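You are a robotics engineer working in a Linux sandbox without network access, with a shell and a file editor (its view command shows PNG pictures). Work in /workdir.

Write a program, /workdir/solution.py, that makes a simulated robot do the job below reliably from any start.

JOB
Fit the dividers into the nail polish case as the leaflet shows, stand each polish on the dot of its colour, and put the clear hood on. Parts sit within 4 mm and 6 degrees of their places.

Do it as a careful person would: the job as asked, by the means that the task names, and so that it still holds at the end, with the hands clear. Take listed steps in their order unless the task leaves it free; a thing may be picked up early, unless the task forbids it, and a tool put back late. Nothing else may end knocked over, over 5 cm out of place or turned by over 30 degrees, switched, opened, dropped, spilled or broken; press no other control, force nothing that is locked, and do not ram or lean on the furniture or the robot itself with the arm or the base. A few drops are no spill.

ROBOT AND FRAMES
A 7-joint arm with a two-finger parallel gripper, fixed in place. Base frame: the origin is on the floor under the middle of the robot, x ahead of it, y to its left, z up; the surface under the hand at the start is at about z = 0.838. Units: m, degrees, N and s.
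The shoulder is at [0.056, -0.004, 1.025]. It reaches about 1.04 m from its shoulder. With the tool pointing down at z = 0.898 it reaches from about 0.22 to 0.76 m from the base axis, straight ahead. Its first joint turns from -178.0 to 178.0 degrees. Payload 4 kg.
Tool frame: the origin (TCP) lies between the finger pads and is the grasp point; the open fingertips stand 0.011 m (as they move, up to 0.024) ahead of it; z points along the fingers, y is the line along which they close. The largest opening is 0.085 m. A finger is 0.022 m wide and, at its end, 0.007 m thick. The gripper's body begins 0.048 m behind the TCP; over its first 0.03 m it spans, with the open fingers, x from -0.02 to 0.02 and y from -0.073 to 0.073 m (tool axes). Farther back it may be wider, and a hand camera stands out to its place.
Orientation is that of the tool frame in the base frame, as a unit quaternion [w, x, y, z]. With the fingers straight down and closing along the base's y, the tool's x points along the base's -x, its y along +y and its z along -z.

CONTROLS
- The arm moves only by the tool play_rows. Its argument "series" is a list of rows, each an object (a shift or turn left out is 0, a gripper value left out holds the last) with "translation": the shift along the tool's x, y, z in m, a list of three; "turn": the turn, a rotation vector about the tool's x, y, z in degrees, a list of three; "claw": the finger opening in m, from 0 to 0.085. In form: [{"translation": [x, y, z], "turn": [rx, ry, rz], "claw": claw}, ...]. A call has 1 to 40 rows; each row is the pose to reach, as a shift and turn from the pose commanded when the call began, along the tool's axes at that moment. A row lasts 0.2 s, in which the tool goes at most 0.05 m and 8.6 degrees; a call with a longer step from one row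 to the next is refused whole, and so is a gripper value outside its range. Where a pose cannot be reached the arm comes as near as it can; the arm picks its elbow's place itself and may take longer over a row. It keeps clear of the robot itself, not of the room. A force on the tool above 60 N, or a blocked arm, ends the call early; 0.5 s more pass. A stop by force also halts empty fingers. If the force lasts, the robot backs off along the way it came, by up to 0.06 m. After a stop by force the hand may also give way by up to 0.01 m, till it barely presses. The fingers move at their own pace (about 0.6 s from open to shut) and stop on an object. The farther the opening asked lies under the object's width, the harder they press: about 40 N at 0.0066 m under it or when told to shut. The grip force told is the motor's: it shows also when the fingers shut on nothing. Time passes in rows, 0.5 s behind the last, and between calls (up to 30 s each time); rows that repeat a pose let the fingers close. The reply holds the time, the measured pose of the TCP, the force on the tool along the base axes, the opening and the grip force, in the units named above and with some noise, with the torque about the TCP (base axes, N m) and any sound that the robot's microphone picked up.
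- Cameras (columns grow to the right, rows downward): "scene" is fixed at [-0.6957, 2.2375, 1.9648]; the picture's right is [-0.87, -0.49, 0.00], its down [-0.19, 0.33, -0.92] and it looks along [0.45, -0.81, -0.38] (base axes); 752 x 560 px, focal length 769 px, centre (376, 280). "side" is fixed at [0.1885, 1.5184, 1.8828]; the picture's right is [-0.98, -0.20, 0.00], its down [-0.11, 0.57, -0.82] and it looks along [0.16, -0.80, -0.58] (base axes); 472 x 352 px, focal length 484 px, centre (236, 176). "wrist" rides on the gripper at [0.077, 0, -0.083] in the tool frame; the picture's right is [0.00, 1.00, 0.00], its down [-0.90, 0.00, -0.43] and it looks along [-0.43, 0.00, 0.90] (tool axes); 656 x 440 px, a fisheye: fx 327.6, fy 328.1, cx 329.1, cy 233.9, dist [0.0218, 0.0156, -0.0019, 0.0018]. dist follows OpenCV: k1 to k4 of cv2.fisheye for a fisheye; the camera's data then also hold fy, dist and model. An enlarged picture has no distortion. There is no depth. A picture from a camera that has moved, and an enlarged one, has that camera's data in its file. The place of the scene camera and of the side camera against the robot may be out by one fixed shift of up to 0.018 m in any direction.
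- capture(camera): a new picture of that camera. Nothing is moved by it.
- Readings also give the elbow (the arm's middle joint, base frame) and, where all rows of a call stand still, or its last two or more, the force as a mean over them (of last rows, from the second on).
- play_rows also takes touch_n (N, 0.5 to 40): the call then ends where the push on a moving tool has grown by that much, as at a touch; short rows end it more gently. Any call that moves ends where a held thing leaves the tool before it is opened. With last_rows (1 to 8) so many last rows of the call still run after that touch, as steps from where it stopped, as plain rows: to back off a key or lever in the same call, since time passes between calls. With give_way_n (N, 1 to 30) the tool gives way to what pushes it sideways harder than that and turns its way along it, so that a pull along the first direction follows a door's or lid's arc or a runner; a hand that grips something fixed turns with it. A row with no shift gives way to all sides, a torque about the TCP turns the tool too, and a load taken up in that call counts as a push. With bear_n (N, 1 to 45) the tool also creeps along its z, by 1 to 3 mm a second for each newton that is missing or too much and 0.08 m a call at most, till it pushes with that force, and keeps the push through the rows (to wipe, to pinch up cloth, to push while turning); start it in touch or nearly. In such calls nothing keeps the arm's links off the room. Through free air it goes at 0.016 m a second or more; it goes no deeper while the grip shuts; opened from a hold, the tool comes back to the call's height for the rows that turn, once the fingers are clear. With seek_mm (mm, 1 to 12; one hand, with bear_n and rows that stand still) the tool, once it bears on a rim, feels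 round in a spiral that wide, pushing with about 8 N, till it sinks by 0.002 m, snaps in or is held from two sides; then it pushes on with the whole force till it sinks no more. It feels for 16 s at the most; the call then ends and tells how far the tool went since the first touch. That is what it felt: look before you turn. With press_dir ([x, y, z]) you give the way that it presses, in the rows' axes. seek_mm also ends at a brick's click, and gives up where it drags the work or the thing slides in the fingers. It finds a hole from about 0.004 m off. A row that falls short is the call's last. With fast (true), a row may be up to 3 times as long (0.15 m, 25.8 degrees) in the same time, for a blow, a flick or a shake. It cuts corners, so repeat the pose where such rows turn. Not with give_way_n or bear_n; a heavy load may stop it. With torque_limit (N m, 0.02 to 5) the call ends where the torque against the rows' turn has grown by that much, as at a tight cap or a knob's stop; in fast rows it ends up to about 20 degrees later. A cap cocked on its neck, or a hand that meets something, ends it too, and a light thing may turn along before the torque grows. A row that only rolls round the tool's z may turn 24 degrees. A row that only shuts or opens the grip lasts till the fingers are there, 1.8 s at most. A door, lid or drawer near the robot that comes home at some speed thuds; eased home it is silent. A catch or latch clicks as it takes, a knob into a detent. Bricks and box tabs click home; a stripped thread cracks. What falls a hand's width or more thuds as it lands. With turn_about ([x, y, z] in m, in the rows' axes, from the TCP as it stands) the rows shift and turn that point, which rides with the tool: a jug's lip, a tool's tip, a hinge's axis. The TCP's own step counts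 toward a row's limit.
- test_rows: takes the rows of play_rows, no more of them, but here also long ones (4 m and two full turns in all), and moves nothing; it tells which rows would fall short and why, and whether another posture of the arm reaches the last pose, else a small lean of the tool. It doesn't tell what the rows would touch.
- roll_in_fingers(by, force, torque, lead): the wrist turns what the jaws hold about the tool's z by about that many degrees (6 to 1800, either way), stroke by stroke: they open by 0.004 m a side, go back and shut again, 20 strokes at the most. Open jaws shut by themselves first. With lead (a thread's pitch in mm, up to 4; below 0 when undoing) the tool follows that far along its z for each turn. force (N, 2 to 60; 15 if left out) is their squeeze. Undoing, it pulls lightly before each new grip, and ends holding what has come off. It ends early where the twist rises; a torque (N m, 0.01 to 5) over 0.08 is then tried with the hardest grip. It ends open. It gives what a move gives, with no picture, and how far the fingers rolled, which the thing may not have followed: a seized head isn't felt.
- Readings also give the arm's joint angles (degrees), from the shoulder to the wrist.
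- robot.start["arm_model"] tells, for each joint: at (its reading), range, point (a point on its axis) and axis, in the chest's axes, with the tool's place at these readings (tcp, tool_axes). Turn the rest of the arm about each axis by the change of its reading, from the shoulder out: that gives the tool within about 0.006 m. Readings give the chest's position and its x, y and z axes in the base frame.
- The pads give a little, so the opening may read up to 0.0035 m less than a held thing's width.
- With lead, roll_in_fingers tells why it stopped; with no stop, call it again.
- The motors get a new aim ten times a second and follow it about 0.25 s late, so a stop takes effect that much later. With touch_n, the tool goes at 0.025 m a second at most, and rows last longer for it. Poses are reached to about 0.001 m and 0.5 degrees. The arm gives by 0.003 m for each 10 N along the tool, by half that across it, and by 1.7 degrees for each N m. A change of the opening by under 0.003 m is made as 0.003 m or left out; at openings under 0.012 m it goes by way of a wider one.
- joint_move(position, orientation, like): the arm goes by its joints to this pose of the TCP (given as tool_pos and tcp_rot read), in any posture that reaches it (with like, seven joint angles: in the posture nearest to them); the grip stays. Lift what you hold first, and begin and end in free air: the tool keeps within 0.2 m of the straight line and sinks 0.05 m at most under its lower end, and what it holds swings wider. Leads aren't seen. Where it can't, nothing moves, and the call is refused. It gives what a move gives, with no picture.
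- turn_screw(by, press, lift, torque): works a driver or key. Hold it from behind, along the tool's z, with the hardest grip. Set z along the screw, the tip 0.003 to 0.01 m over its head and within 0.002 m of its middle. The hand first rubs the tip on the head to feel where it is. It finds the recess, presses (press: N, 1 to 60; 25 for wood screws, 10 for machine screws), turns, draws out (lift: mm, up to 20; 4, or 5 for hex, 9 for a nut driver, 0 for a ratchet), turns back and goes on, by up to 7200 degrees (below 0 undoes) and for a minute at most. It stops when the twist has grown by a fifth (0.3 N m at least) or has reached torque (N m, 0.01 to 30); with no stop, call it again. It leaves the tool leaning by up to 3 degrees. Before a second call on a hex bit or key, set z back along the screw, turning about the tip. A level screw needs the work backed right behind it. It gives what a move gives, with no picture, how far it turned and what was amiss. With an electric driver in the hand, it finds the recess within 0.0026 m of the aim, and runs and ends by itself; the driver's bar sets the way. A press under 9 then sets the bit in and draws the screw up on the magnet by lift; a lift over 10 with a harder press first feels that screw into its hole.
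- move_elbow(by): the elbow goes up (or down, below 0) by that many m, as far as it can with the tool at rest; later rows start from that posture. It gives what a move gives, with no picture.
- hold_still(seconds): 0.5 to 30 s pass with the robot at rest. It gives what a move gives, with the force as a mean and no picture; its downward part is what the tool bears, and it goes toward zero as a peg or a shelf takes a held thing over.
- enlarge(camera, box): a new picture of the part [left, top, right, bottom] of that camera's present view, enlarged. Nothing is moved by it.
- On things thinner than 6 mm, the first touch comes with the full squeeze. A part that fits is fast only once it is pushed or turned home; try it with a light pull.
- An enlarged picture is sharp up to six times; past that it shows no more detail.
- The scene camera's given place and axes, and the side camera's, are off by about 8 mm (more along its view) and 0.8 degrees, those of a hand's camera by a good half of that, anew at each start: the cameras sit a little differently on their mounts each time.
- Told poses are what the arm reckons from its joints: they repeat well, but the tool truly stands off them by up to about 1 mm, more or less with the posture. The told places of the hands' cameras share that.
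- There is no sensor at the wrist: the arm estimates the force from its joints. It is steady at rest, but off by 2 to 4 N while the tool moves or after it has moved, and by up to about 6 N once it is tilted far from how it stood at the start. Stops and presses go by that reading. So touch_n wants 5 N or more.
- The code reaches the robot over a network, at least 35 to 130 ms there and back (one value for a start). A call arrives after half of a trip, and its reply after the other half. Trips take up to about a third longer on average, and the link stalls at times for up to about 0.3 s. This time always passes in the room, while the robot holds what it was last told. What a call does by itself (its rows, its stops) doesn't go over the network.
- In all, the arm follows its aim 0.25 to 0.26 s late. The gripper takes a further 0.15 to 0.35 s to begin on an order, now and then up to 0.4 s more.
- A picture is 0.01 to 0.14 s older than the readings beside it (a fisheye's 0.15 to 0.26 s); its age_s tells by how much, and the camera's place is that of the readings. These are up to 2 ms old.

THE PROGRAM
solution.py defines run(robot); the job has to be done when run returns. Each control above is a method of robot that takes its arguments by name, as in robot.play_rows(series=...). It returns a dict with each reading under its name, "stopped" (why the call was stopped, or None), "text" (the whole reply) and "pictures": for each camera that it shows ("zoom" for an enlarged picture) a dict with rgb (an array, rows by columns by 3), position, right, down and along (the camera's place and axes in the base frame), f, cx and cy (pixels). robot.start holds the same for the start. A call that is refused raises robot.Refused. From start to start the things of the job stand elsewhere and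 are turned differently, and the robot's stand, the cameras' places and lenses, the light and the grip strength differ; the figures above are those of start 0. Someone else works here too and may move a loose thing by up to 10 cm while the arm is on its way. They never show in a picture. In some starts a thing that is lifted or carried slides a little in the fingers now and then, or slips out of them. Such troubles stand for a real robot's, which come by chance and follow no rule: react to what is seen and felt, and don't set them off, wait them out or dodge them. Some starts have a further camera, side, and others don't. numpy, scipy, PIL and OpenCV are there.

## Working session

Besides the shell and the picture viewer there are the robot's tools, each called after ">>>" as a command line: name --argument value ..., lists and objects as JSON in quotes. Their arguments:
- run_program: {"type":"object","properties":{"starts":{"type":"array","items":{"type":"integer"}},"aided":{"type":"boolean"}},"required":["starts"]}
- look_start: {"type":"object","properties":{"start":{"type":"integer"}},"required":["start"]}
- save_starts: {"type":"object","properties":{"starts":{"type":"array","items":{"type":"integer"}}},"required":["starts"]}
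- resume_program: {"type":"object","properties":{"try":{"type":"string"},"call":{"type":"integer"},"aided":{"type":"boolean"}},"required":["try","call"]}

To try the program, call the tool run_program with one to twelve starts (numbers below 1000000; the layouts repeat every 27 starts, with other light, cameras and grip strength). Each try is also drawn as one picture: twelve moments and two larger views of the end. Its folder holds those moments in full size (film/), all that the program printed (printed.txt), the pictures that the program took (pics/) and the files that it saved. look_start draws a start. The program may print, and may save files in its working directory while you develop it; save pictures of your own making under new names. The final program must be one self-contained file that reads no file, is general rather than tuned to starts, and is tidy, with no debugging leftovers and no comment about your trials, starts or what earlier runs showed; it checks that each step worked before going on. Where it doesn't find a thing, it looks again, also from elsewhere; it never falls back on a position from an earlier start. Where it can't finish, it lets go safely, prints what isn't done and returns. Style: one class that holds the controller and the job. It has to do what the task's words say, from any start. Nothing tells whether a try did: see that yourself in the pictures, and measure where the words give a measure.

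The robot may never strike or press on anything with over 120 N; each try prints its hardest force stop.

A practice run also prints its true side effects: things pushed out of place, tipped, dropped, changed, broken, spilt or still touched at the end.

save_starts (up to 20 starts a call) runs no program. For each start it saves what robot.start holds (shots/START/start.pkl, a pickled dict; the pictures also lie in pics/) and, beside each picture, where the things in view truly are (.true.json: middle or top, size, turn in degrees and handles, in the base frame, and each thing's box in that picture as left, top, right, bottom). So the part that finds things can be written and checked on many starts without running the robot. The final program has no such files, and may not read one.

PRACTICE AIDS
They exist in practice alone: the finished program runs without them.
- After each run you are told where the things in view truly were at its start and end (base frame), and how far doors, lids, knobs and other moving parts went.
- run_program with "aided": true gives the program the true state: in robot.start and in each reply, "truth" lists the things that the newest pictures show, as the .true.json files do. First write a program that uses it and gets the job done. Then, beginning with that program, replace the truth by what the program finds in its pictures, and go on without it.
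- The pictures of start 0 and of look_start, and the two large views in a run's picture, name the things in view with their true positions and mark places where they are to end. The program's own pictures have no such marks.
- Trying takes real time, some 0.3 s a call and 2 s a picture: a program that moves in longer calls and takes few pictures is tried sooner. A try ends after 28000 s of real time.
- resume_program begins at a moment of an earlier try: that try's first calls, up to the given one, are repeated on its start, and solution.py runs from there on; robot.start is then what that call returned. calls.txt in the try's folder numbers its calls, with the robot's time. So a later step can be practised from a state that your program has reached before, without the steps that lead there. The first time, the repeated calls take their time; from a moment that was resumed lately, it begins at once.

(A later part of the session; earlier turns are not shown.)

```bash
cd /workdir && cat src/b_fit.py src/c_find.py
```

```text
# ------------------------------------------------------------------ outlines
# An outline gives, for a camera at `eye` in the thing's own axes, points on the thing's edges,
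# the tangent at each (half the stretch that the point stands for) and the way out of the thing.

def line(start, end, out, spacing=0.008):
    start, end = np.array(start, float), np.array(end, float)
    count = max(1, round(np.linalg.norm(end - start) / spacing))
    points = start + (np.arange(count)[:, None] + 0.5) / count * (end - start)
    return np.hstack([points, np.tile((end - start) / count * 0.45, (count, 1)), np.tile(out, (count, 1))])


def ring(centre, radius, count):
    out = np.array([heading(a) for a in np.arange(count) * 2 * np.pi / count])
    return np.hstack([centre + radius * out, np.cross(UP, out) * radius * 1.6 / count, out])


def frame_lines(half, z, inset=0.004, sign=1):
    (a, b), (c, d) = half, half - inset
    return np.vstack([line([-c, s * b, z], [c, s * b, z], [0, s * sign, 0]) for s in (-1, 1)]
                     + [line([s * a, -d, z], [s * a, d, z], [s * sign, 0, 0]) for s in (-1, 1)])


def box_edges(low, high, eye, creases=True, spacing=0.008):
    """The edges of a box that the eye sees: its silhouette and, if asked, those inside it."""
    found = []
    for k in range(3):
        i, j = (k + 1) % 3, (k + 2) % 3
        for si, sj in ((-1, -1), (-1, 1), (1, -1), (1, 1)):
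            start, out = np.array(low, float), np.zeros(3)
            start[i], start[j] = (low, high)[si > 0][i], (low, high)[sj > 0][j]
            out[i], out[j] = si, sj
            faces = int(si * (eye[i] - start[i]) > 0) + int(sj * (eye[j] - start[j]) > 0)
            if faces == 1 or (faces == 2 and creases):
                end = start.copy()
                end[k] = high[k]
                found.append(line(start, end, out, spacing))
    return np.vstack(found)


def behind(points, eye, z):
    """Where the lines from the eye to the points cross the height z."""
    return points[:, :2] + (eye[:2] - points[:, :2]) * (z - points[:, 2:3]) / (eye[2] - points[:, 2:3])


def dots_outline(eye, colours=DOTS):
    edges = np.vstack([ring(level(PITCH * DOTS[colour], 0.0), DOT, 16) for colour in colours])
    return edges[np.all(abs(behind(edges[:, :3], eye, WALL)) < RIM - 0.008, axis=1)]


def case_outline(eye):
    base = box_edges(level(-BASE, -0.012), level(BASE, 0.0), eye, creases=False)
    base = base[np.any(abs(behind(base[:, :3], eye, WALL)) > RIM + 0.002, axis=1)]
    return np.vstack([frame_lines(RIM, WALL), frame_lines(RIM - PLATE, WALL, sign=-1), base])


def divider_outline(eye, kind):
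    half, slot = LENGTH[kind] / 2, SLOT[kind]
    edges = box_edges([-half, -PLATE / 2, 0.0], [half, PLATE / 2, WALL], eye, spacing=0.005)
    open_side = WALL if kind == 'grey' else 0.0
    edges = edges[(abs(abs(edges[:, 0]) - slot) > 0.0045) | (abs(edges[:, 2] - open_side) > 1e-4)]
    near = np.sign(eye[1]) * PLATE / 2
    cuts = [line([x, near, WALL / 2], [x, near, open_side], [-side, 0, 0], 0.006)
            for side in (-1, 1) for x in (side * 0.0026 - slot, side * 0.0026 + slot)]
    if kind == 'grey':
        cuts += [line([x, -PLATE / 2, WALL], [x, PLATE / 2, WALL], [-side, 0, 0])
                 for side in (-1, 1) for x in (side * 0.0028 - slot, side * 0.0028 + slot)]
    return np.vstack([edges] + cuts)


def hood_outline(eye):
    return box_edges(level(-HOOD, 0.0), HOOD, eye, creases=False, spacing=0.012)


def turned_outline(eye, profile, spacing=0.006):
    """The silhouette of a convex turned part, given as rows of height and radius."""
    ray = unit(profile[:, 0].mean() * UP - eye)
    side = unit(np.cross(UP, ray) + [1e-9, 0.0, 0.0])
    ahead = np.cross(ray, side)
    angles = (np.arange(16) + 0.5) * np.pi / 8
    out = np.cos(angles)[:, None] * side + np.sin(angles)[:, None] * ahead
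    rim = profile[np.argmax(out[:, 2:] * profile[:, 0] + np.hypot(out[:, :1], out[:, 1:2]) * profile[:, 1], 1)]
    parts = [np.hstack([rim[:, :1] * UP + rim[:, 1:] * unit(out * [1, 1, 0]), np.cross(ray, out) * 0.0012, out])]
    first, last = profile[profile[:, 1] > 0.9 * profile[:, 1].max()][[0, -1], 0]
    for height in np.arange(first + 0.003, last - 0.002, spacing / max(ahead[2], 0.2)):
        radius = np.interp(height, *profile.T)
        parts += [np.hstack([height * UP + s * radius * side, ahead * 0.002, s * side])[None] for s in (-1, 1)]
    return np.vstack(parts)


def covered(points, eye, profile, margin):
    """Whether the eye sees the points within a turned part's silhouette."""
    rays = unit(points - eye)
    heights = np.linspace(profile[0, 0], profile[-1, 0], 12)
    crossings = eye + rays[:, None] * ((heights - eye[2]) / np.where(abs(rays[:, 2:]) < 1e-6, 1e-6, rays[:, 2:]))[..., None]
    return np.any(np.hypot(crossings[..., 0], crossings[..., 1]) < np.interp(heights, *profile.T) + margin, 1)


def polish_outline(eye):
    body, cap = turned_outline(eye, BODY), turned_outline(eye, CAP)
    return np.vstack([body[~covered(body[:, :3], eye, CAP, 0.002)], cap[~covered(cap[:, :3], eye, BODY, 0.002)]])


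def knob_outline(eye):
    return turned_outline(eye, np.array([[KNOB_TOP - 0.018, KNOB], [KNOB_TOP - 0.002, KNOB], [KNOB_TOP, KNOB - 0.002]]))


# ------------------------------------------------------------------ fitting

def eye_of(view, frame):
    return (view.place - frame[:3, 3]) @ frame[:3, :3]


def edge_probe(view, frame, outline):
    """The outline's points that the view shows, with their pixels, tangents and outward normals."""
    edges = outline(eye_of(view, frame))
    pixels, ahead, outside = project(view, carry(frame, np.stack(
        [edges[:, :3], edges[:, :3] + edges[:, 3:6], edges[:, :3] + 0.001 * edges[:, 6:]])))
    tangents = ahead - pixels
    normals = unit(tangents[:, ::-1] * [1, -1])
    normals *= np.where(np.sum(normals * (outside - pixels), 1) < 0, -1, 1)[:, None]
    seen = (sample(view.clear, pixels) > 0.99) & (np.linalg.norm(tangents, axis=1) > 0.7)
    return edges[seen, :3], pixels[seen], tangents[seen], normals[seen]


def edge_strength(view, name, pixels, tangents, normals, span):
    """How strong an edge crosses each normal, pixel by pixel from -span to span."""
    steps = np.arange(-span - 1, span + 2)
    spots = (pixels[:, None, None] + steps[:, None, None] * normals[:, None, None]
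             + np.linspace(-1, 1, 5)[:, None] * tangents[:, None, None])
    values = sample(layer(view, name), spots).mean(2)
    drop = values[:, :-2] - values[:, 2:]
    strength = np.linalg.norm(drop, axis=2) if drop.ndim == 3 else np.maximum(drop, 0)
    return strength * (sample(view.clear, spots[:, :, 2]) > 0.99)[:, 1:-1]


def nearest_edges(strength, expected, window):
    """The offset and strength of the best edge near each expected offset."""
    span, rows = strength.shape[1] // 2, np.arange(len(strength))
    offsets = np.arange(-span, span + 1)
    crest = np.zeros_like(strength)
    crest[:, 1:-1] = strength[:, 1:-1] * (strength[:, 1:-1] >= np.maximum(strength[:, :-2], strength[:, 2:]))
    near = np.exp(-0.5 * ((offsets - expected[:, None]) / np.reshape(window, (-1, 1))) ** 2)
    k = np.clip(np.argmax(np.sqrt(crest) * near, 1), 1, 2 * span - 1)
    before, top, after = strength[rows, k - 1], crest[rows, k], strength[rows, k + 1]
    return k - span + np.clip(0.5 * (before - after) / np.minimum(before - 2 * top + after, -1e-6), -1, 1), top


def fit(views, frame, cues, spread, rounds=3):
    """Fit a thing's pose to its edges. cues: (outline, layer, weight); spread: the doubt about the
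    pose, three shifts in mm and three turns in degrees, in its own axes. Gives the pose and, from
    0 to 1, how well its edges are borne out."""
    spread = np.array(spread, float) * np.repeat([1e-3, np.pi / 180], 3)
    random, total, support = np.random.default_rng(0), np.zeros(6), 0.0
    for stage in range(rounds):
        reach = 0.3 ** stage
        rows = []
        for view in views:
            for outline, name, weight in cues:
                points, pixels, tangents, normals = edge_probe(view, frame, outline)
                if not len(points):
                    continue
                moved = np.stack([carry(nudged(frame, 1e-4 * way), points) for way in np.eye(6)])
                slope = np.sum((project(view, moved) - pixels) * normals, 2).T * spread * 1e4
                scale = view.fx * 1e-3 / np.linalg.norm(carry(frame, points) - view.place, axis=1)
                rows.append((view, name, pixels, tangents, normals, slope, scale, np.full(len(points), weight)))
        if not rows:
            return frame, 0.0
        slope, scale, weight = (np.concatenate([row[k] for row in rows]) for k in (5, 6, 7))
        span = int(np.clip(2.5 * reach * np.linalg.norm(slope, axis=1).max(), 8, 120))
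        strength = np.vstack([edge_strength(*row[:5], span) for row in rows])
        typical = max(np.median(strength.max(1)), 0.04)
        merit = (strength / (strength + typical) * weight[:, None]).astype(np.float32)

        change, index = np.zeros(6), np.arange(len(slope))
        for width in reach * np.array([1.0, 0.5, 0.25, 0.1])[stage:]:
            smooth = ndimage.gaussian_filter1d(merit, max(0.7, 0.15 * width * np.median(np.linalg.norm(slope, axis=1))))
            trials = change + width * random.standard_normal((1200, 6)) * random.uniform(0, 1.3, (1200, 1))
            at = np.clip(np.round(trials @ slope.T).astype(int) + span, 0, 2 * span)
            change = trials[np.argmax(smooth[index, at].sum(1) / weight.sum() - 0.004 * ((total + trials) ** 2).sum(1))]

        window = np.maximum(1.2, 0.5 * scale)
        for _ in range(4):
            offset, top = nearest_edges(strength, slope @ change, window)
            sure = top / (top + 0.5 * typical)
            trust = weight * sure / (1 + ((offset - slope @ change) / (0.6 * window)) ** 2) ** 2 / window ** 2
            change = np.linalg.solve(slope.T * trust @ slope + np.eye(6), slope.T @ (trust * offset) - total)
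        borne = ramp(abs(offset - slope @ change), 1.6 * window, 0.8 * window) * ramp(top, 0.02, 0.08)
        support = float(np.sum(weight * borne) / (weight.sum() + 5))
        frame, total = nudged(frame, change * spread), total + change
    return frame, support


def contrast(views, frame, outline, name, depth=0.003):
    """How much more of a layer lies just inside the outline than just outside it."""
    inside, outside, count = 0.0, 0.0, 8.0
    for view in views:
        edges = outline(eye_of(view, frame))
        pixels = project(view, carry(frame, edges[:, :3] + np.reshape([-depth, depth], (2, 1, 1)) * unit(edges[:, 6:])))
        seen = sample(view.clear, pixels).min(0)
        values = sample(layer(view, name), pixels) * seen
        inside, outside, count = inside + values[0].sum(), outside + values[1].sum(), count + seen.sum()
    return float((inside - outside) / count)


def calibrate(views, case, mount):
    """Fit the camera's error on its mount, and the case's pose, to the dots in several views."""
    state = np.concatenate([mount, case[:3, 3], [azimuth(case[:3, 0])]])
    for window in (6.0, 3.0, 1.5):
        marks = []
        for view in views:
            aim(view, state[:6])
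            guess = find_case([view], case[:3, 3], 0.05)[0][1] if window > 5 else flat_pose(*state[6:])
            seen, support = fit([view], guess, [(dots_outline, 'light', 1.0)],
                                np.array([1, 1, 1, 0.15, 0.15, 0.4]) * window, rounds=2)
            points, pixels, tangents, normals = edge_probe(view, seen, dots_outline)
            if support > 0.5:
                offset, _ = nearest_edges(edge_strength(view, 'light', pixels, tangents, normals, 6), 0 * pixels[:, 0], 1.5)
                marks.append((view, points, pixels + offset[:, None] * normals, normals))

        def misfit(trial):
            errors = [trial[:3] / 0.004, trial[3:6] / 0.007, [(trial[8] - FLOOR) / 0.00005]]
            for mark_view, mark_points, mark_pixels, mark_normals in marks:
                aim(mark_view, trial[:6])
                error = np.sum((project(mark_view, carry(flat_pose(*trial[6:]), mark_points)) - mark_pixels) * mark_normals, 1)
                errors.append(error / (1 + (error / (2 * window)) ** 2) ** 0.25)
            return np.concatenate(errors)

        if len(marks) < 4:
            return None
        result = least_squares(misfit, state, x_scale=1e-3)
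        state = result.x
    return (state[:6], flat_pose(*state[6:])) if np.median(abs(result.fun)) < 1.0 else None


# ------------------------------------------------------------------ finding things

def patch(half, count, middle=(0.0, 0.0)):
    xs, ys = (np.linspace(-h, h, n) + m for h, n, m in zip(half, count, middle))
    return corners(xs, ys, (0.0,))[:, :2]


def border(half, count=5):
    points = patch(half, (count, count))
    return points[np.any(abs(points) >= np.array(half) - 1e-9, axis=1)]


def outline_of(name):
    if name in DOTS:
        return polish_outline
    if name in LENGTH:
        return lambda eye: divider_outline(eye, name)
    return hood_outline if name == 'hood' else case_outline


def cues_of(name):
    outline = outline_of(name)
    if name in DOTS:
        return [(outline, name, 1.0), (outline, 'edges', 0.6)]
    if name == 'hood':
        return [(outline, 'tint', 1.0), (outline, 'edges', 0.4), (knob_outline, 'edges', 0.6)]
    return [(outline, 'edges', 1.0)] + [(dots_outline, 'light', 1.0)] * (name == 'case')


def nearest_views(views, point, count):
    showing = [view for view in views if sample(view.clear, project(view, point[None]))[0] > 0.99]
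    return sorted(showing, key=lambda view: np.linalg.norm(view.place - point))[:count]


def find_case(views, centre, reach):
    pattern = [(colour, FLOOR, PITCH * np.array([DOTS[colour]]), 0.1) for colour in DOTS]
    pattern += [('white', FLOOR + WALL, border(RIM - 0.002), 0.5), ('dark', FLOOR + WALL, border(RIM - 0.002), -0.3),
                ('dark', FLOOR, border(BASE - 0.003), 0.3), ('dark', FLOOR, patch(PITCH * 1.5, (4, 4)) * 0.9, 0.3)]
    found = []
    for score, x, y, yaw in scan(views, pattern, centre, reach, np.radians(np.arange(0, 360, 3)), 2, 0.003):
        frame, support = fit(nearest_views(views, np.array([x, y, FLOOR]), 4), flat_pose(x, y, FLOOR, yaw),
                             cues_of('case'), [3, 3, 0.01, 0.01, 0.01, 2.5])
        found.append((score * support, frame))
    return sorted(found, key=lambda item: -item[0])


def find_row(views, case):
    """A frame on the line of the two boards, level with the case, with x toward the hood."""
    pattern = [('wood', BOARD, patch((0.11, 0.075), (6, 5), (-0.24, 0)), 1.0),
               ('wood', BOARD, patch((0.05, 0.075), (4, 5), (0.17, 0)), 0.7),
               ('wood', BOARD, patch((0.25, 0.11), (8, 2)), -0.7),
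               ('tint', BOARD + 0.04, patch((0.04, 0.05), (3, 3), (0.33, 0)), 0.5)]
    _, x, y, yaw = scan(views, pattern, case[:3, 3], 0.1, np.radians(np.arange(0, 360, 3)), 1, 0.006)[0]
    row = flat_pose(x, y, COUNTER, yaw)
    return shifted(row, row[:3, 0] * (row[:3, 0] @ (case[:3, 3] - row[:3, 3])))


def find_hood(views, centre, reach):
    top = BOARD + HOOD[2]
    pattern = [('brass', BOARD + KNOB_TOP - 0.006, patch((0.006, 0.006), (3, 3)), 0.6),
               ('brass', BOARD + KNOB_TOP - 0.006, border((0.025, 0.025), 3), -0.6),
               ('tint', top, border(HOOD[:2] - 0.006, 6), 2.0), ('tint', top, border(HOOD[:2] + 0.008, 6), -1.5),
               ('tint', top, patch((0.04, 0.04), (2, 2)), 0.5)]
    found = []
    for _, x, y, yaw in scan(views, pattern, centre, reach, np.radians(np.arange(0, 180, 3)), 3, 0.003):
        near = nearest_views(views, np.array([x, y, top]), 3)
        for turn in (0, np.pi / 2):
            frame, support = fit(near, flat_pose(x, y, BOARD, yaw + turn), cues_of('hood'), [4, 4, 3, 0.3, 0.3, 3])
            found.append((support * ramp(contrast(near, frame, knob_outline, 'brass', 0.002), -0.3, 0.3), frame))
    return sorted(found, key=lambda item: -item[0])


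def find_dividers(views, kind, centre, reach, count):
    half = LENGTH[kind] / 2
    pattern = [(kind, BOARD + height, patch((half - 0.004, 0), (12, 1)), 0.5) for height in (0.02, 0.03)]
    pattern += [(kind, BOARD + 0.032, patch((half - 0.004, 0.014), (8, 2)), -0.8),
                (kind, BOARD + 0.03, patch((half + 0.006, 0), (2, 1)), -0.2)]
    found = []
    for _, x, y, yaw in scan(views, pattern, centre, reach, np.radians(np.arange(0, 180, 2)), count):
        near = nearest_views(views, np.array([x, y, BOARD]), 3)
        frame, support = fit(near, flat_pose(x, y, BOARD, yaw), cues_of(kind), [4, 3, 0.5, 2, 0.1, 2])
        found.append((support * ramp(contrast(near, frame, outline_of(kind), kind, 0.002), -0.1, 0.4), frame))
    return sorted(found, key=lambda item: -item[0])


def lying_polish(middle, angle, ground=COUNTER):
    """The pose of a bottle that lies with its body's middle at this place, its cap toward the angle."""
    return pose(level(middle, ground + 0.0147) - 0.016 * heading(angle), along(heading(angle)))


def circle(radius, count=8):
    return ring(np.zeros(3), radius, count)[:, :2]


def polish_at(views, colour, spot, ground):
    """The best (score, pose) of a bottle that stands, leans or lies near the spot."""
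    standing = [(colour, ground + 0.016, patch((0.008, 0.008), (3, 3)), 1.0), (colour, ground + 0.016, circle(0.026), -1.0),
                (colour, ground + 0.06, circle(0.003, 4), 0.7), (colour, ground + 0.06, circle(0.02), -0.7)]
    lying = [(colour, ground + 0.015, points, weight) for points, weight in (
        (patch((0.011, 0.01), (3, 3)), 1.0), (patch((0.013, 0.003), (4, 2), (0.038, 0)), 0.8),
        (patch((0.012, 0.022), (3, 2)), -0.7), (patch((0.012, 0.015), (3, 2), (0.04, 0)), -0.7),
        (patch((0.044, 0.005), (2, 3), (0.02, 0)), -0.4))]

    def judged(guess, spread):
        frame, support = fit(views, guess, cues_of(colour), spread)
        return support * contrast(views, frame, polish_outline, colour), frame

    _, x, y, _ = scan(views, standing, spot, 0.03, [0.0], 1)[0]
    found = [judged(flat_pose(x, y, ground, 0.0), [3, 3, 4, 0.01, 0.01, 0.01])]
    _, x, y, yaw = scan(views, lying, spot, 0.03, np.radians(np.arange(0, 360, 10)), 1)[0]
    found.append(judged(lying_polish([x, y], yaw, ground), [3, 4, 3, 0.5, 7, 0.01]))
    leaning = [judged(frame, [3, 3, 3, 10, 10, 0.01]) for _, frame in found]
    return max(found + [(0.8 * score, frame) for score, frame in leaning], key=lambda item: item[0])


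def find_polish(views, colour, centre, reach, others, ground=COUNTER + 0.004):
    step = 0.003
    grid = plan_grid(centre[:2] - reach - 0.03, centre[:2] + reach + 0.03, step)
    paint = blur(plan_map(views, colour, grid, ground + 0.016), 0.005 / step)
    wide = cv2.morphologyEx(paint, cv2.MORPH_OPEN, cv2.getStructuringElement(cv2.MORPH_ELLIPSE, (17, 17)))
    blobs = paint - wide
    for name, frame in others.items():
        half = bounds(name).max(0)[:2] + 0.01 * (name not in DOTS)
        blobs *= np.any(abs(carry(np.linalg.inv(frame), grid + frame[2, 3] * UP)[..., :2]) > half, -1) | (name in DOTS)
    blobs = blur(blobs, 0.005 / step)[10:-10, 10:-10]
    spots = [level(grid[j + 10, i + 10], ground + 0.016) for j, i in peaks(blobs, 12 if colour == 'white' else 4, int(0.04 / step))
             if blobs[j, i] > max(0.25 * blobs.max(), 0.03)]
    found = [polish_at(near, colour, spot, ground) for spot in spots if (near := nearest_views(views, spot, 6))]
    return sorted(found, key=lambda item: -item[0])
```

```bash
cd /workdir && cat src/d_room.py src/e_arm.py src/f_robot.py rec.py dev.py mk.py tr.py
```

```text
# ------------------------------------------------------------------ free space

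def foot_points(view, z):
    """Where each pixel's ray meets the plane at z."""
    rows, columns = view.clear.shape
    x, y = np.meshgrid((np.arange(columns) - view.cx) / view.fx, (np.arange(rows) - view.cy) / view.fy)
    depth = np.ones_like(x)
    if view.dist is not None:
        angle = radius = np.maximum(np.hypot(x, y), 1e-9)
        for _ in range(4):
            angle = radius / np.polyval([*view.dist[::-1], 1.0], angle ** 2)
        depth = radius / np.tan(angle)
    rays = np.stack([x, y, depth], -1) @ view.axes.T
    return view.place[:2] + rays[..., :2] * (z - view.place[2]) / np.minimum(rays[..., 2:], -1e-3)


def grid_lookup(image, grid, points):
    return sample(image.astype(np.float32), (points[..., :2] - grid[0, 0, :2]) / (grid[0, 1, 0] - grid[0, 0, 0]))


def tidied(mask, operation, size):
    return cv2.morphologyEx(mask.astype(np.uint8), operation, np.ones((size, size), np.uint8)) > 0


def mark_ground(views, centre, reach):
    """Mark where each view shows the bare counter: there its grain agrees with that in another view."""
    grid = plan_grid(centre[:2] - reach, centre[:2] + reach, 0.0015)
    grains = []
    for view in views:
        pixels = project(view, grid + COUNTER * UP)
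        flat = sample(blur(layer(view, 'edges')[..., 0], view.fx / 700), pixels)
        grain = blur(flat, 0.7) - blur(flat, 2.5)
        grain /= np.sqrt(blur(grain * grain, 2.0)) + 0.004
        dx, dy = cv2.Sobel(grain, -1, 1, 0), cv2.Sobel(grain, -1, 0, 1)
        xx, xy, yy = blur(dx * dx, 3.0), blur(dx * dy, 3.0), blur(dy * dy, 3.0)
        grains.append(grain * (np.hypot(xx - yy, 2 * xy) < 0.85 * (xx + yy)) * (sample(view.clear, pixels) > 0.99))
    for view, grain in zip(views, grains):
        match = np.zeros_like(grain)
        for other, other_grain in zip(views, grains):
            if np.linalg.norm(view.place - other.place) > 0.03:
                match = np.maximum(match, blur(grain * other_grain, 3.0))
        bare = tidied(tidied(match > 0.4, cv2.MORPH_OPEN, 7), cv2.MORPH_CLOSE, 7)
        plain = ramp(layer(view, 'hsv')[..., 1], 0.35, 0.25)
        view.layers = {'ground': grid_lookup(bare, grid, foot_points(view, COUNTER)) * plain}


def kind_of(name):
    return name.split()[0]


def solids(name):
    """A thing as boxes (low, high, 0) and rounded rods (end, end, radius) in its own axes."""
    kind = kind_of(name)
    if kind in DOTS:
        return [(0.011 * UP, 0.021 * UP, 0.0155), (0.035 * UP, 0.066 * UP, 0.0085)]
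    if kind in LENGTH:
        half = np.array([LENGTH[kind], PLATE]) / 2
        return [(level(-half, 0.0), level(half, WALL), 0)]
    if kind == 'hood':
        return [(level(-HOOD, 0.0), HOOD, 0), (HOOD[2] * UP, (KNOB_TOP - 0.008) * UP, KNOB + 0.001)]
    inner = RIM - PLATE
    walls = [(-RIM, [-inner[0], RIM[1]]), ([inner[0], -RIM[1]], RIM), (-RIM, [RIM[0], -inner[1]]), ([-RIM[0], inner[1]], RIM)]
    return [(level(-BASE, -0.012), level(BASE, 0.0), 0)] + [(level(a, 0.0), level(b, WALL), 0) for a, b in walls]


def distance_to(name, frame, points):
    local, gaps = carry(np.linalg.inv(frame), points), []
    for low, high, radius in solids(name):
        beyond = np.maximum(low - local, local - high)
        gaps.append(np.linalg.norm(np.maximum(beyond, 0), axis=-1) + np.minimum(beyond.max(-1), 0) - radius)
    return np.min(gaps, 0)


def bounds(name, margin=0.0):
    parts = solids(name)
    low, high = np.min([a - r for a, _, r in parts], 0), np.max([b + r for _, b, r in parts], 0)
    return corners(*zip(low - margin, high + margin))


def thing_balls(name):
    """A thing as balls (x, y, z, radius) in its own axes."""
    balls = []
    for low, high, radius in solids(name):
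        spans = [np.linspace(a, b, 1 + int((b - a) / 0.03) + (b - a > 0.005)) if radius else
                 np.linspace(a + 0.002, b - 0.002, 1 + int((b - a) / 0.025)) for a, b in zip(low, high)]
        balls += [[*point, radius or 0.002] for point in corners(*spans)]
    return np.array(balls)


def hand_balls(opening):
    """The gripper, its camera and the wrist as balls (x, y, z, radius) in the tool's axes."""
    y, tip = opening / 2, reach_of_tips(opening)
    pivot = np.array([0.007, y + 0.0255, tip - 0.051, 0.008])
    knee = np.array([0.008, 0.0555 + 0.08 * opening, -0.064 - 0.28 * opening, 0.009])
    quarter = [[0.0095, y + 0.0015, tip - 0.0015, 0.0015], [0.0095, y + 0.006, tip - 0.0015, 0.0015],
               *([0.006, y + 0.003 + back / 7, tip - back, 0.005] for back in np.arange(0.006, 0.04, 0.008)),
               [0.005, y + 0.013, tip - 0.043, 0.008], [0.012, y + 0.007, tip - 0.046, 0.008],
               pivot, (pivot + knee) / 2, knee, [0.012, 0.02, -0.072, 0.014]]
    middle = [[0, 0.014, -0.098, 0.03], [0.082, 0.008, -0.094, 0.024], [0.062, 0.024, -0.165, 0.027]]
    single = [[0.05, 0, -0.112, 0.02], [-0.043, 0, -0.107, 0.023],
              *([0, 0, -back, 0.045] for back in (0.135, 0.17, 0.21, 0.26, 0.31))]
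    return np.vstack([np.array(quarter) * [i, j, 1, 1] for i in (-1, 1) for j in (-1, 1)]
                     + [np.array(middle) * [1, j, 1, 1] for j in (-1, 1)] + [single])


def new_room(row):
    """An unexplored map of the space over the counter. Its near side and its top count as free."""
    step = 0.006
    ends = carry(row, corners((-0.7, 0.6), (-0.32, 0.32), (0,)))
    grid = plan_grid(ends.min(0), ends.max(0), step)
    heights = COUNTER + step * np.arange(2, 54)
    back = (grid - row[:3, 3]) @ row[:3, 1] * np.sign(row[:3, 1] @ (row[:3, 3] - SHOULDER))
    near = (back < -0.19) | (np.linalg.norm(grid[..., :2] - SHOULDER[:2], axis=-1) < 0.36)
    return Record(step=step, grid=grid, heights=heights, free=near | (back < 0.17) & (heights[:, None, None] > 1.125),
                  counter=np.zeros(near.shape, bool), board=np.zeros(near.shape, bool), gaps=None)


def carve(room, views, things):
    """Free the space through which the views see the counter, a board or a thing of the job."""
    grid = room.grid
    boards = tidied(plan_map(views, 'wood', grid, BOARD) > 0.45, cv2.MORPH_OPEN, 3)
    room.board |= tidied(tidied(boards, cv2.MORPH_CLOSE, 9), cv2.MORPH_OPEN, 9)
    for view in views:
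        room.counter |= sample(layer(view, 'ground'), project(view, grid + COUNTER * UP)) > 0.5
        lowest = np.where(layer(view, 'ground') > 0.5, COUNTER, 9).astype(np.float32)
        lowest[(layer(view, 'wood') > 0.5) & (grid_lookup(room.board, grid, foot_points(view, BOARD)) > 0.5)] = COUNTER
        for name, frame in things.items():
            box = carry(frame, bounds(name))
            inside = np.zeros(lowest.shape, np.uint8)
            cv2.fillConvexPoly(inside, cv2.convexHull(np.clip(project(view, box), -2e4, 2e4).astype(np.int32)), 1)
            inside = (inside > 0) & (layer(view, name) > 0.5 if name in DOTS else True)
            lowest[inside] = np.minimum(lowest[inside], box[:, 2].max())
        lowest[view.clear < 0.5] = 9
        lowest = cv2.morphologyEx(lowest, cv2.MORPH_OPEN, np.ones((5, 5), np.uint8))
        for k, z in enumerate(room.heights):
            room.free[k] |= sample(9 - lowest, project(view, grid + z * UP)) > 9 - z
    for k, z in enumerate(room.heights[room.heights < 0.96]):
        room.free[k] |= room.board
        for name, frame in things.items():
            spot = np.linalg.norm(grid[..., :2] - frame[:2, 3], axis=-1) < 0.13
            gap = distance_to(name, frame, grid[spot] + z * UP)
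            room.free[k][spot] |= gap < (0.014 if name in DOTS else 0.025)
            if name == 'case':
                room.free[k][spot] |= np.all(abs(carry(np.linalg.inv(frame), grid[spot])[:, :2]) < BASE, 1)
    labels, _ = ndimage.label(~room.free)
    solid = (np.bincount(labels.ravel()) > 60)[labels] & ~room.free
    room.gaps = room.step * (ndimage.distance_transform_edt(~solid) - ndimage.distance_transform_edt(solid)).astype(np.float32)


def room_at(room, things, balls):
    """The room that each ball has. Surfaces that are known well count as farther off than they are."""
    points = balls[..., :3]
    gap = points[..., 2] - COUNTER + 0.008
    if room is not None and room.gaps is not None:
        index = (points - level(room.grid[0, 0], room.heights[0])) / room.step
        gap = gap - 0.008 * (grid_lookup(room.board, room.grid, points) > 0.3)
        gap = np.minimum(gap, ndimage.map_coordinates(room.gaps, np.moveaxis(index[..., ::-1], -1, 0), order=1, mode='nearest'))
    for name, frame in things.items():
        close = np.linalg.norm(points - frame[:3, 3], axis=-1) < (0.13 if name in DOTS else 0.2)
        gap[close] = np.minimum(gap[close], distance_to(name, frame, points[close]) + 0.004)
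    return gap - balls[..., 3]


# ------------------------------------------------------------------ the arm

SHOULDER = np.array([0.06, 0.0, 1.025])
UPPER_ARM, FOREARM, HAND = 0.421, 0.3145, 0.3095


def joints_for(tool):
    """The joint angles, in degrees, that reach a pose with the elbow up."""
    wrist = tool[:3, 3] - HAND * tool[:3, 2] - SHOULDER
    bend = np.arccos(np.clip((wrist @ wrist - UPPER_ARM ** 2 - FOREARM ** 2) / (2 * UPPER_ARM * FOREARM), -1, 1))
    lift = (np.arctan2(np.hypot(*wrist[:2]), wrist[2])
            - np.arctan2(FOREARM * np.sin(bend), UPPER_ARM + FOREARM * np.cos(bend)))
    rest = (spin(azimuth(wrist) * UP) @ spin([0.0, lift + bend, 0.0])).T @ tool[:3, :3] * [-1, -1, 1]
    return np.degrees([azimuth(wrist), lift, 0.0, bend, -np.arctan2(rest[1, 2], rest[0, 2]),
                       np.arccos(np.clip(rest[2, 2], -1, 1)), -np.arctan2(rest[2, 1], -rest[2, 0])])


def slack(tool):
    """How many degrees the nearest joint keeps from an awkward angle; below 0 the pose is out of reach."""
    first, _, _, elbow, roll, wrist, twist = joints_for(tool)
    return min(150 - abs(first), elbow - 16, 140 - elbow, 120 - abs(roll), wrist - 14, 113 - wrist, 166 - abs(twist))


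def straight(start, end, step=0.04, turn=7.0):
    change = turn_of(start[:3, :3].T @ end[:3, :3])
    shift = end[:3, 3] - start[:3, 3]
    count = int(max(np.linalg.norm(shift) / step, np.degrees(np.linalg.norm(change)) / turn)) + 1
    return [pose(start[:3, 3] + part * shift, start[:3, :3] @ spin(part * change))
            for part in np.arange(1, count + 1) / count]


def swung(start, end, step=0.04):
    """Poses round the arm's base from start to end, on which the last joint never has to wrap."""
    def terms(tool):
        offset = tool[:3, 3] - SHOULDER
        return np.array([azimuth(offset), np.hypot(*offset[:2]), offset[2], joints_for(tool)[6],
                         *(tool[:3, 2] @ spin(azimuth(offset) * UP))])

    first, last = terms(start), terms(end)
    marks = [start]
    for part in np.arange(1, 60) / 60:
        angle, radius, height, twist, *way = first + part * (last - first)
        tool = pose(SHOULDER + radius * heading(angle) + height * UP, spin(angle * UP) @ along(unit(np.array(way))))
        marks.append(nudged(tool, [0, 0, 0, 0, 0, np.radians(joints_for(tool)[6] - twist)]))
    marks.append(end)
    effort = np.cumsum([max(np.linalg.norm(b[:3, 3] - a[:3, 3]) / step,
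                            np.degrees(np.linalg.norm(turn_of(a[:3, :3].T @ b[:3, :3]))) / 7.0)
                        for a, b in zip(marks, marks[1:])])
    count = int(effort[-1]) + 1
    poses = []
    for at in np.interp(np.arange(1, count + 1) / count * effort[-1], [0, *effort], np.arange(61))[:-1]:
        a, b = marks[int(at)], marks[int(at) + 1]
        poses.append(pose(a[:3, 3] + at % 1 * (b[:3, 3] - a[:3, 3]),
                          a[:3, :3] @ spin(at % 1 * turn_of(a[:3, :3].T @ b[:3, :3]))))
    return poses + [end]


def eye_pose(place, yaw, lean):
    """The tool's pose that puts the camera at a place; yaw counts from the arm's own direction."""
    axes = hand_axes(azimuth(place - SHOULDER) + np.radians(yaw), np.radians(lean))
    return pose(place - axes @ CAMERA, axes)


# ------------------------------------------------------------------ the controller and the job

EYE_HEIGHT = 1.27
# Where the camera goes for a survey: along the row toward the hood, and away from the robot.
SURVEY = [(0.17, -0.1), (0.35, -0.1), (0.3, 0.03), (0.08, 0.08), (-0.14, 0.08), (-0.28, 0.08), (-0.42, 0.08),
          (-0.40, -0.1), (-0.26, -0.1), (-0.12, -0.1), (0.0, -0.1)]
# Views of the case that tell the camera's error: the hand's yaw and lean, the distance, the place in the picture.
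CHECKS = [(-90, 0, 0.25, 12, 18), (-90, 10, 0.28, 18, -8), (0, 15, 0.28, 18, -22),
          (0, 15, 0.26, 14, 22), (90, 10, 0.28, 18, 8), (90, 0, 0.25, 12, -18)]


class Fitter:
    """Drives the robot through the job. A step that fails raises RuntimeError."""

    def __init__(self, robot):
        self.robot = robot
        self.lens = robot.start['pictures']['wrist']
        self.mount, self.balance = np.zeros(6), np.full(3, 1 / 170)
        self.things, self.room, self.row = {}, None, None
        self.take(robot.start)
        self.aimed = self.tool

    # -------------------------------------------------------------- moving

    def take(self, reply):
        w, x, y, z = reply['tcp_rot']
        self.tool = pose(reply['tool_pos'], Rotation.from_quat([x, y, z, w]).as_matrix())
        self.opening, self.joints = reply['grip_width'], np.array(reply['joint angles'])
        self.last = reply  #D
        return reply.get('stopped')

    def play(self, poses, claw=None, **options):
        """Go through the poses; gives why the arm stopped early, if it did."""
        while poses:
            rows = []
            for target in poses[:40]:
                change = np.linalg.inv(self.aimed) @ target
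                turn = np.degrees(turn_of(change[:3, :3]))
                rows.append({'translation': change[:3, 3].tolist(), 'turn': turn.tolist()})
                if claw is not None:
                    rows[-1]['claw'] = float(claw)
                if np.linalg.norm(turn) > 150:
                    break
            stop = self.take(self.robot.play_rows(series=rows, **options))
            miss = np.linalg.inv(target) @ self.tool
            self.aimed = self.tool if stop else nudged(target, 0.25 * np.r_[miss[:3, 3], turn_of(miss[:3, :3])])
            note('   play', len(rows), (target[:3, 3] * 1e3).round(1), 'err', ((self.tool[:3, 3] - target[:3, 3]) * 1e3).round(1), np.degrees(np.linalg.norm(turn_of(miss[:3, :3]))).round(1), 'F', self.last['contact_force'], 'w', self.opening, self.last['grip_force'], 'q', self.joints.round().astype(int), stop or '', self.last.get('sound', ''))  #D
            if stop:
                return stop
            poses = poses[len(rows):]
        return None

    def glide(self, target, step=0.03, claw=None, **options):
        return self.play(straight(self.aimed, target, step) + [target], claw, **options)

    def swing(self, target):
        return self.play(swung(self.tool, target) + [target] * 2)

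    def straighten(self):
        """In free air, bring the elbow back over the wrist, where the plans expect it."""
        if abs(self.joints[2]) > 35:
            x, y, z, w = Rotation.from_matrix(self.tool[:3, :3]).as_quat()
            try:
                self.take(self.robot.joint_move(position=self.tool[:3, 3].tolist(), orientation=[w, x, y, z],
                                                like=joints_for(self.tool).tolist()))
            except self.robot.Refused:
                self.take(self.robot.move_elbow(by=0.3))
                note('   refused')  #D
            note('   straighten', self.joints.round())  #D
            self.aimed = self.tool

    # -------------------------------------------------------------- seeing

    def look(self):
        return read_view(self.robot.capture(camera='wrist')['pictures']['wrist'], self.mount, self.balance, self.opening)

    def zoom(self, points):
        eye, lens = nudged(self.tool @ pose(CAMERA, CAMERA_AXES), self.mount), self.lens
        pixels = project(Record(place=eye[:3, 3], axes=eye[:3, :3], fx=lens['f'], fy=lens['fy'], cx=lens['cx'],
                                cy=lens['cy'], dist=np.array(lens['dist'])), points)
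        size = np.array(lens['rgb'].shape[1::-1])
        low = np.clip(pixels.min(0) - 6, 0, size - 60)
        high = np.clip(pixels.max(0) + 6, low + 60, size)
        reply = self.robot.enlarge(camera='wrist', box=[int(v) for v in (*low, *high)])
        return read_view(reply['pictures']['zoom'], self.mount, self.balance, self.opening)

    def look_from(self, place):
        self.swing(next((tool for tool in (eye_pose(place, 0, lean) for lean in range(20, 65, 5)) if slack(tool) > 8)))
        self.straighten()
        return self.look()

    def find_work(self):
        """Find the case, and learn from it the light's colour and how the camera sits on the hand."""
        self.glide(pose(level(self.tool[:3, 3], EYE_HEIGHT - 0.09), self.tool[:3, :3]), claw=OPEN)
        self.glide(nudged(self.aimed, [0, 0, 0, 0, 0, np.radians(self.joints[6])]))
        for angle in np.radians([0, 45, -45, 90, -90]):
            view = self.look_from(level(SHOULDER + 0.42 * heading(angle), EYE_HEIGHT))
            rebalance(view, self)
            score, case = find_case([view], view.place + 0.1 * heading(angle), 0.35)[0]
            note('case', np.degrees(angle), score, case)  #D
            if score > 0.5:
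                break
        middle = case[:3, 3]
        view = self.look_from(level(middle - 0.1 * unit(level(middle - SHOULDER, 0)), EYE_HEIGHT))
        rebalance(view, self)
        score, case = find_case([view], middle, 0.15)[0]
        note('case', score, case)  #D
        views = []
        for yaw, lean, distance, up, side in CHECKS:
            axes = hand_axes(azimuth(case[:3, 3] - SHOULDER) + np.radians(yaw), np.radians(lean))
            ray = axes @ Rotation.from_euler('yx', [up, side], degrees=True).apply(CAMERA_AXES[:, 2])
            self.swing(pose(case[:3, 3] - distance * ray - axes @ CAMERA, axes))
            views.append(self.zoom(carry(case, bounds('case'))))
        self.mount, case = calibrate(views, case, self.mount)
        note('mount', (self.mount[:3] * 1e3).round(2), np.degrees(self.mount[3:]).round(2), case)  #D
        aim(view, self.mount)
        self.things['case'], self.row = case, find_row([view], case)
        note('row', self.row)  #D
        self.glide(shifted(self.aimed, 0.1 * UP))

    def work(self):
        self.find_work()
        dump('cal.pk', (self.mount, self.balance, self.things['case'], self.row, Rec.n))  #D
        for x, y in SURVEY:
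            view = self.look_from(carry(self.row, np.array([x, y, EYE_HEIGHT - COUNTER])))
            if x < 0:
                self.zoom(carry(self.row, corners((x - 0.15, x + 0.15), (y - 0.2 + 0.2 * (y > 0) * 0.3, y + 0.14), (0,))))


def rebalance(view, s):
    raw = view.rgb.reshape(-1, 3) / s.balance
    balance = 1 / np.median(raw[raw.min(1) > 90], 0)
    view.rgb, view.layers, s.balance = view.rgb * np.float32(balance / s.balance), {}, balance


# ---- development only
import pickle, time
_log = None
def fmt(f): return '%s yaw %.1f tilt %s'%((f[:3,3]*1e3).round(1),np.degrees(azimuth(f[:3,0])),np.degrees(np.cross(UP,f[:3,2])[:2]).round(1))
def note(*a):
    global _log
    if _log is None: _log=open('log.txt','w')
    print('[%d]'%Rec.n,*[fmt(x) if isinstance(x,np.ndarray) and x.shape==(4,4) else round(float(x),4) if isinstance(x,(float,np.floating)) else x for x in a],file=_log,flush=True)
def dump(name,x): pickle.dump(x,open(name,'wb'))
class Rec:
    n=0
    def __init__(s,robot):
        s.r=robot; s.start=robot.start; s.Refused=robot.Refused; s.f=open('rec.pk','wb'); s.save('start',{},robot.start)
    def save(s,name,kw,rep):
        rep=dict(rep)
        if rep.get('pictures'):
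            rep['pictures']={k:{**p,'rgb':cv2.imencode('.png',p['rgb'])[1]} for k,p in rep['pictures'].items() if k in('wrist','zoom')}
        pickle.dump((name,kw,rep),s.f); s.f.flush()
    def __getattr__(s,name):
        def call(**kw):
            rep=getattr(s.r,name)(**kw); Rec.n+=1; s.save(name,kw,rep); return rep
        return call
def run(robot):
    np.set_printoptions(suppress=True,linewidth=200)
    Fitter(Rec(robot)).work()
import pickle,glob,os,sys,time
import numpy as np, cv2
src=''.join(open(f).read() for f in sorted(glob.glob('/workdir/src/*.py')))
open('/workdir/sol.py','w').write(src)
sys.path.insert(0,'/workdir')
from sol import *
import sol
def oldview(f,mount=np.zeros(6),bal=np.ones(3)/170):
    d=pickle.load(open(f,'rb')); v=read_view(d['pic'],mount,bal,d['w']); v.truth=d['truth']; return v
def bgr(v): return np.clip(v.rgb[:,:,::-1]*170,0,255).astype(np.uint8).copy()
def draw(im,v,frame,outline,col=(0,255,255),k=1):
    _,px,t,n=edge_probe(v,frame,outline)
    for p,tt in zip(px,t): cv2.line(im,tuple((((p-tt*.7+.5)*k-.5)*16).astype(int)),tuple((((p+tt*.7+.5)*k-.5)*16).astype(int)),col,1,cv2.LINE_AA,4)
    return im
from mos import mosaic
def show(ims,cols=3,w=656): mosaic(ims,'/workdir/v/m.png',cols,w)
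def g8(a,lo=0,hi=1): return cv2.cvtColor((np.clip((a-lo)/(hi-lo),0,1)*255).astype(np.uint8),cv2.COLOR_GRAY2BGR)
def lv(f,mount=None):
    d=pickle.load(open(f,'rb')); v=read_view(d['pic'],d['mount'] if mount is None else mount,d['bal'],d['w']); v.truth=d['truth']; v.d=d; return v
def fmt(f): return '%s yaw %.2f tilt %s'%((f[:3,3]*1e3).round(2),np.degrees(azimuth(f[:3,0])),np.degrees(np.cross(UP,f[:3,2])[:2]).round(2))
def big(v,k=1.5): return cv2.resize(bgr(v),None,fx=k,fy=k,interpolation=cv2.INTER_CUBIC)
def tframe(t,z=None): return flat_pose(*t['centre'][:2],t['foot_top_z'][0] if z is None else z,np.radians(t['yaw']))
def tget(v,name): return [t for t in v.truth if t['name']==name]
def records(run):
    out=[]
    with open(f'/workdir/runs/{run}/rec.pk','rb') as f:
        while True:
            try: out.append(pickle.load(f))
            except EOFError: return out
def pic_of(rep):
    p=dict(list(rep['pictures'].values())[0]); p['rgb']=cv2.imdecode(p['rgb'],1); return p
def views_of(run,mount=np.zeros(6),bal=np.ones(3)/170,lo=1,hi=9999):
    V={}; w=.085
    for n,(name,kw,rep) in enumerate(records(run)):
        w=rep.get('grip_width',w)
        if name in('capture','enlarge') and lo<=n<=hi: V[n]=read_view(pic_of(rep),mount,bal,w)
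    return V
from tr import truth
LAY=[i for i in range(27) if i not in(22,23,25)]
def data(i):
    run=[r for r in ('012','011','010') if os.path.exists(f'/workdir/runs/{r}_start{i}/cal.pk')][0]+f'_start{i}'
    m,bal,case,row,n=pickle.load(open(f'/workdir/runs/{run}/cal.pk','rb'))
    V=list(views_of(run,m,bal,lo=n).values())
    T={}
    for t in truth(i): T.setdefault(t['name'],[]).append(t)
    return Record(case=case,row=row,S=[v for v in V if v.dist is not None],Z=[v for v in V if v.dist is None],T=T,run=run,m=m,bal=bal)
def axis_err(f,t):
    c=f[:3,3]+.036*f[:3,2]; return '%s tilt %.0f/%d'%(((c-t['centre'])*1e3).round(1),tilt_of(f),t['tilt'])
def roomim(room,things,k=3):
    solid=room.gaps<0; h=np.where(solid.any(0),room.heights[len(room.heights)-1-np.argmax(solid[::-1],0)],COUNTER)
    im=cv2.applyColorMap((ramp(h,COUNTER,1.16)*255).astype(np.uint8),cv2.COLORMAP_TURBO)
    im[room.board&~solid.any(0)]=(80,140,180); im[room.counter&~room.board&~solid.any(0)]=(90,90,90)
    im=cv2.resize(im,None,fx=k,fy=k,interpolation=cv2.INTER_NEAREST)
    for n,f in things.items():
        p=(carry(f,bounds(n))[:,:2]-room.grid[0,0,:2])/room.step*k+k/2
        cv2.polylines(im,[cv2.convexHull(p.astype(np.int32))],True,(255,255,255),1)
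    return im[::-1]
np.set_printoptions(suppress=True,linewidth=200)
"""python3 mk.py [--final] [extra files]: build solution.py. Lines ending in #D are for development only."""
import glob,sys,re
final='--final' in sys.argv
src=''.join(open(f).read() for f in sorted(glob.glob('/workdir/src/*.py')))
if final:
    src=''.join(l for l in src.splitlines(True) if not l.rstrip().endswith('#D'))
else:
    src+=open('/workdir/rec.py').read()+''.join(open(f).read() for f in sys.argv[1:])
open('/workdir/solution.py','w').write(src)
import json,glob
def truth(i):
    out=[]
    for f in sorted(glob.glob(f'/workdir/shots/{i}/pics/*.true.json')):
        for t in json.load(open(f))['things']:
            if not any(t['name']==o['name'] and t.get('centre')==o.get('centre') for o in out): out.append(t)
    return out
```

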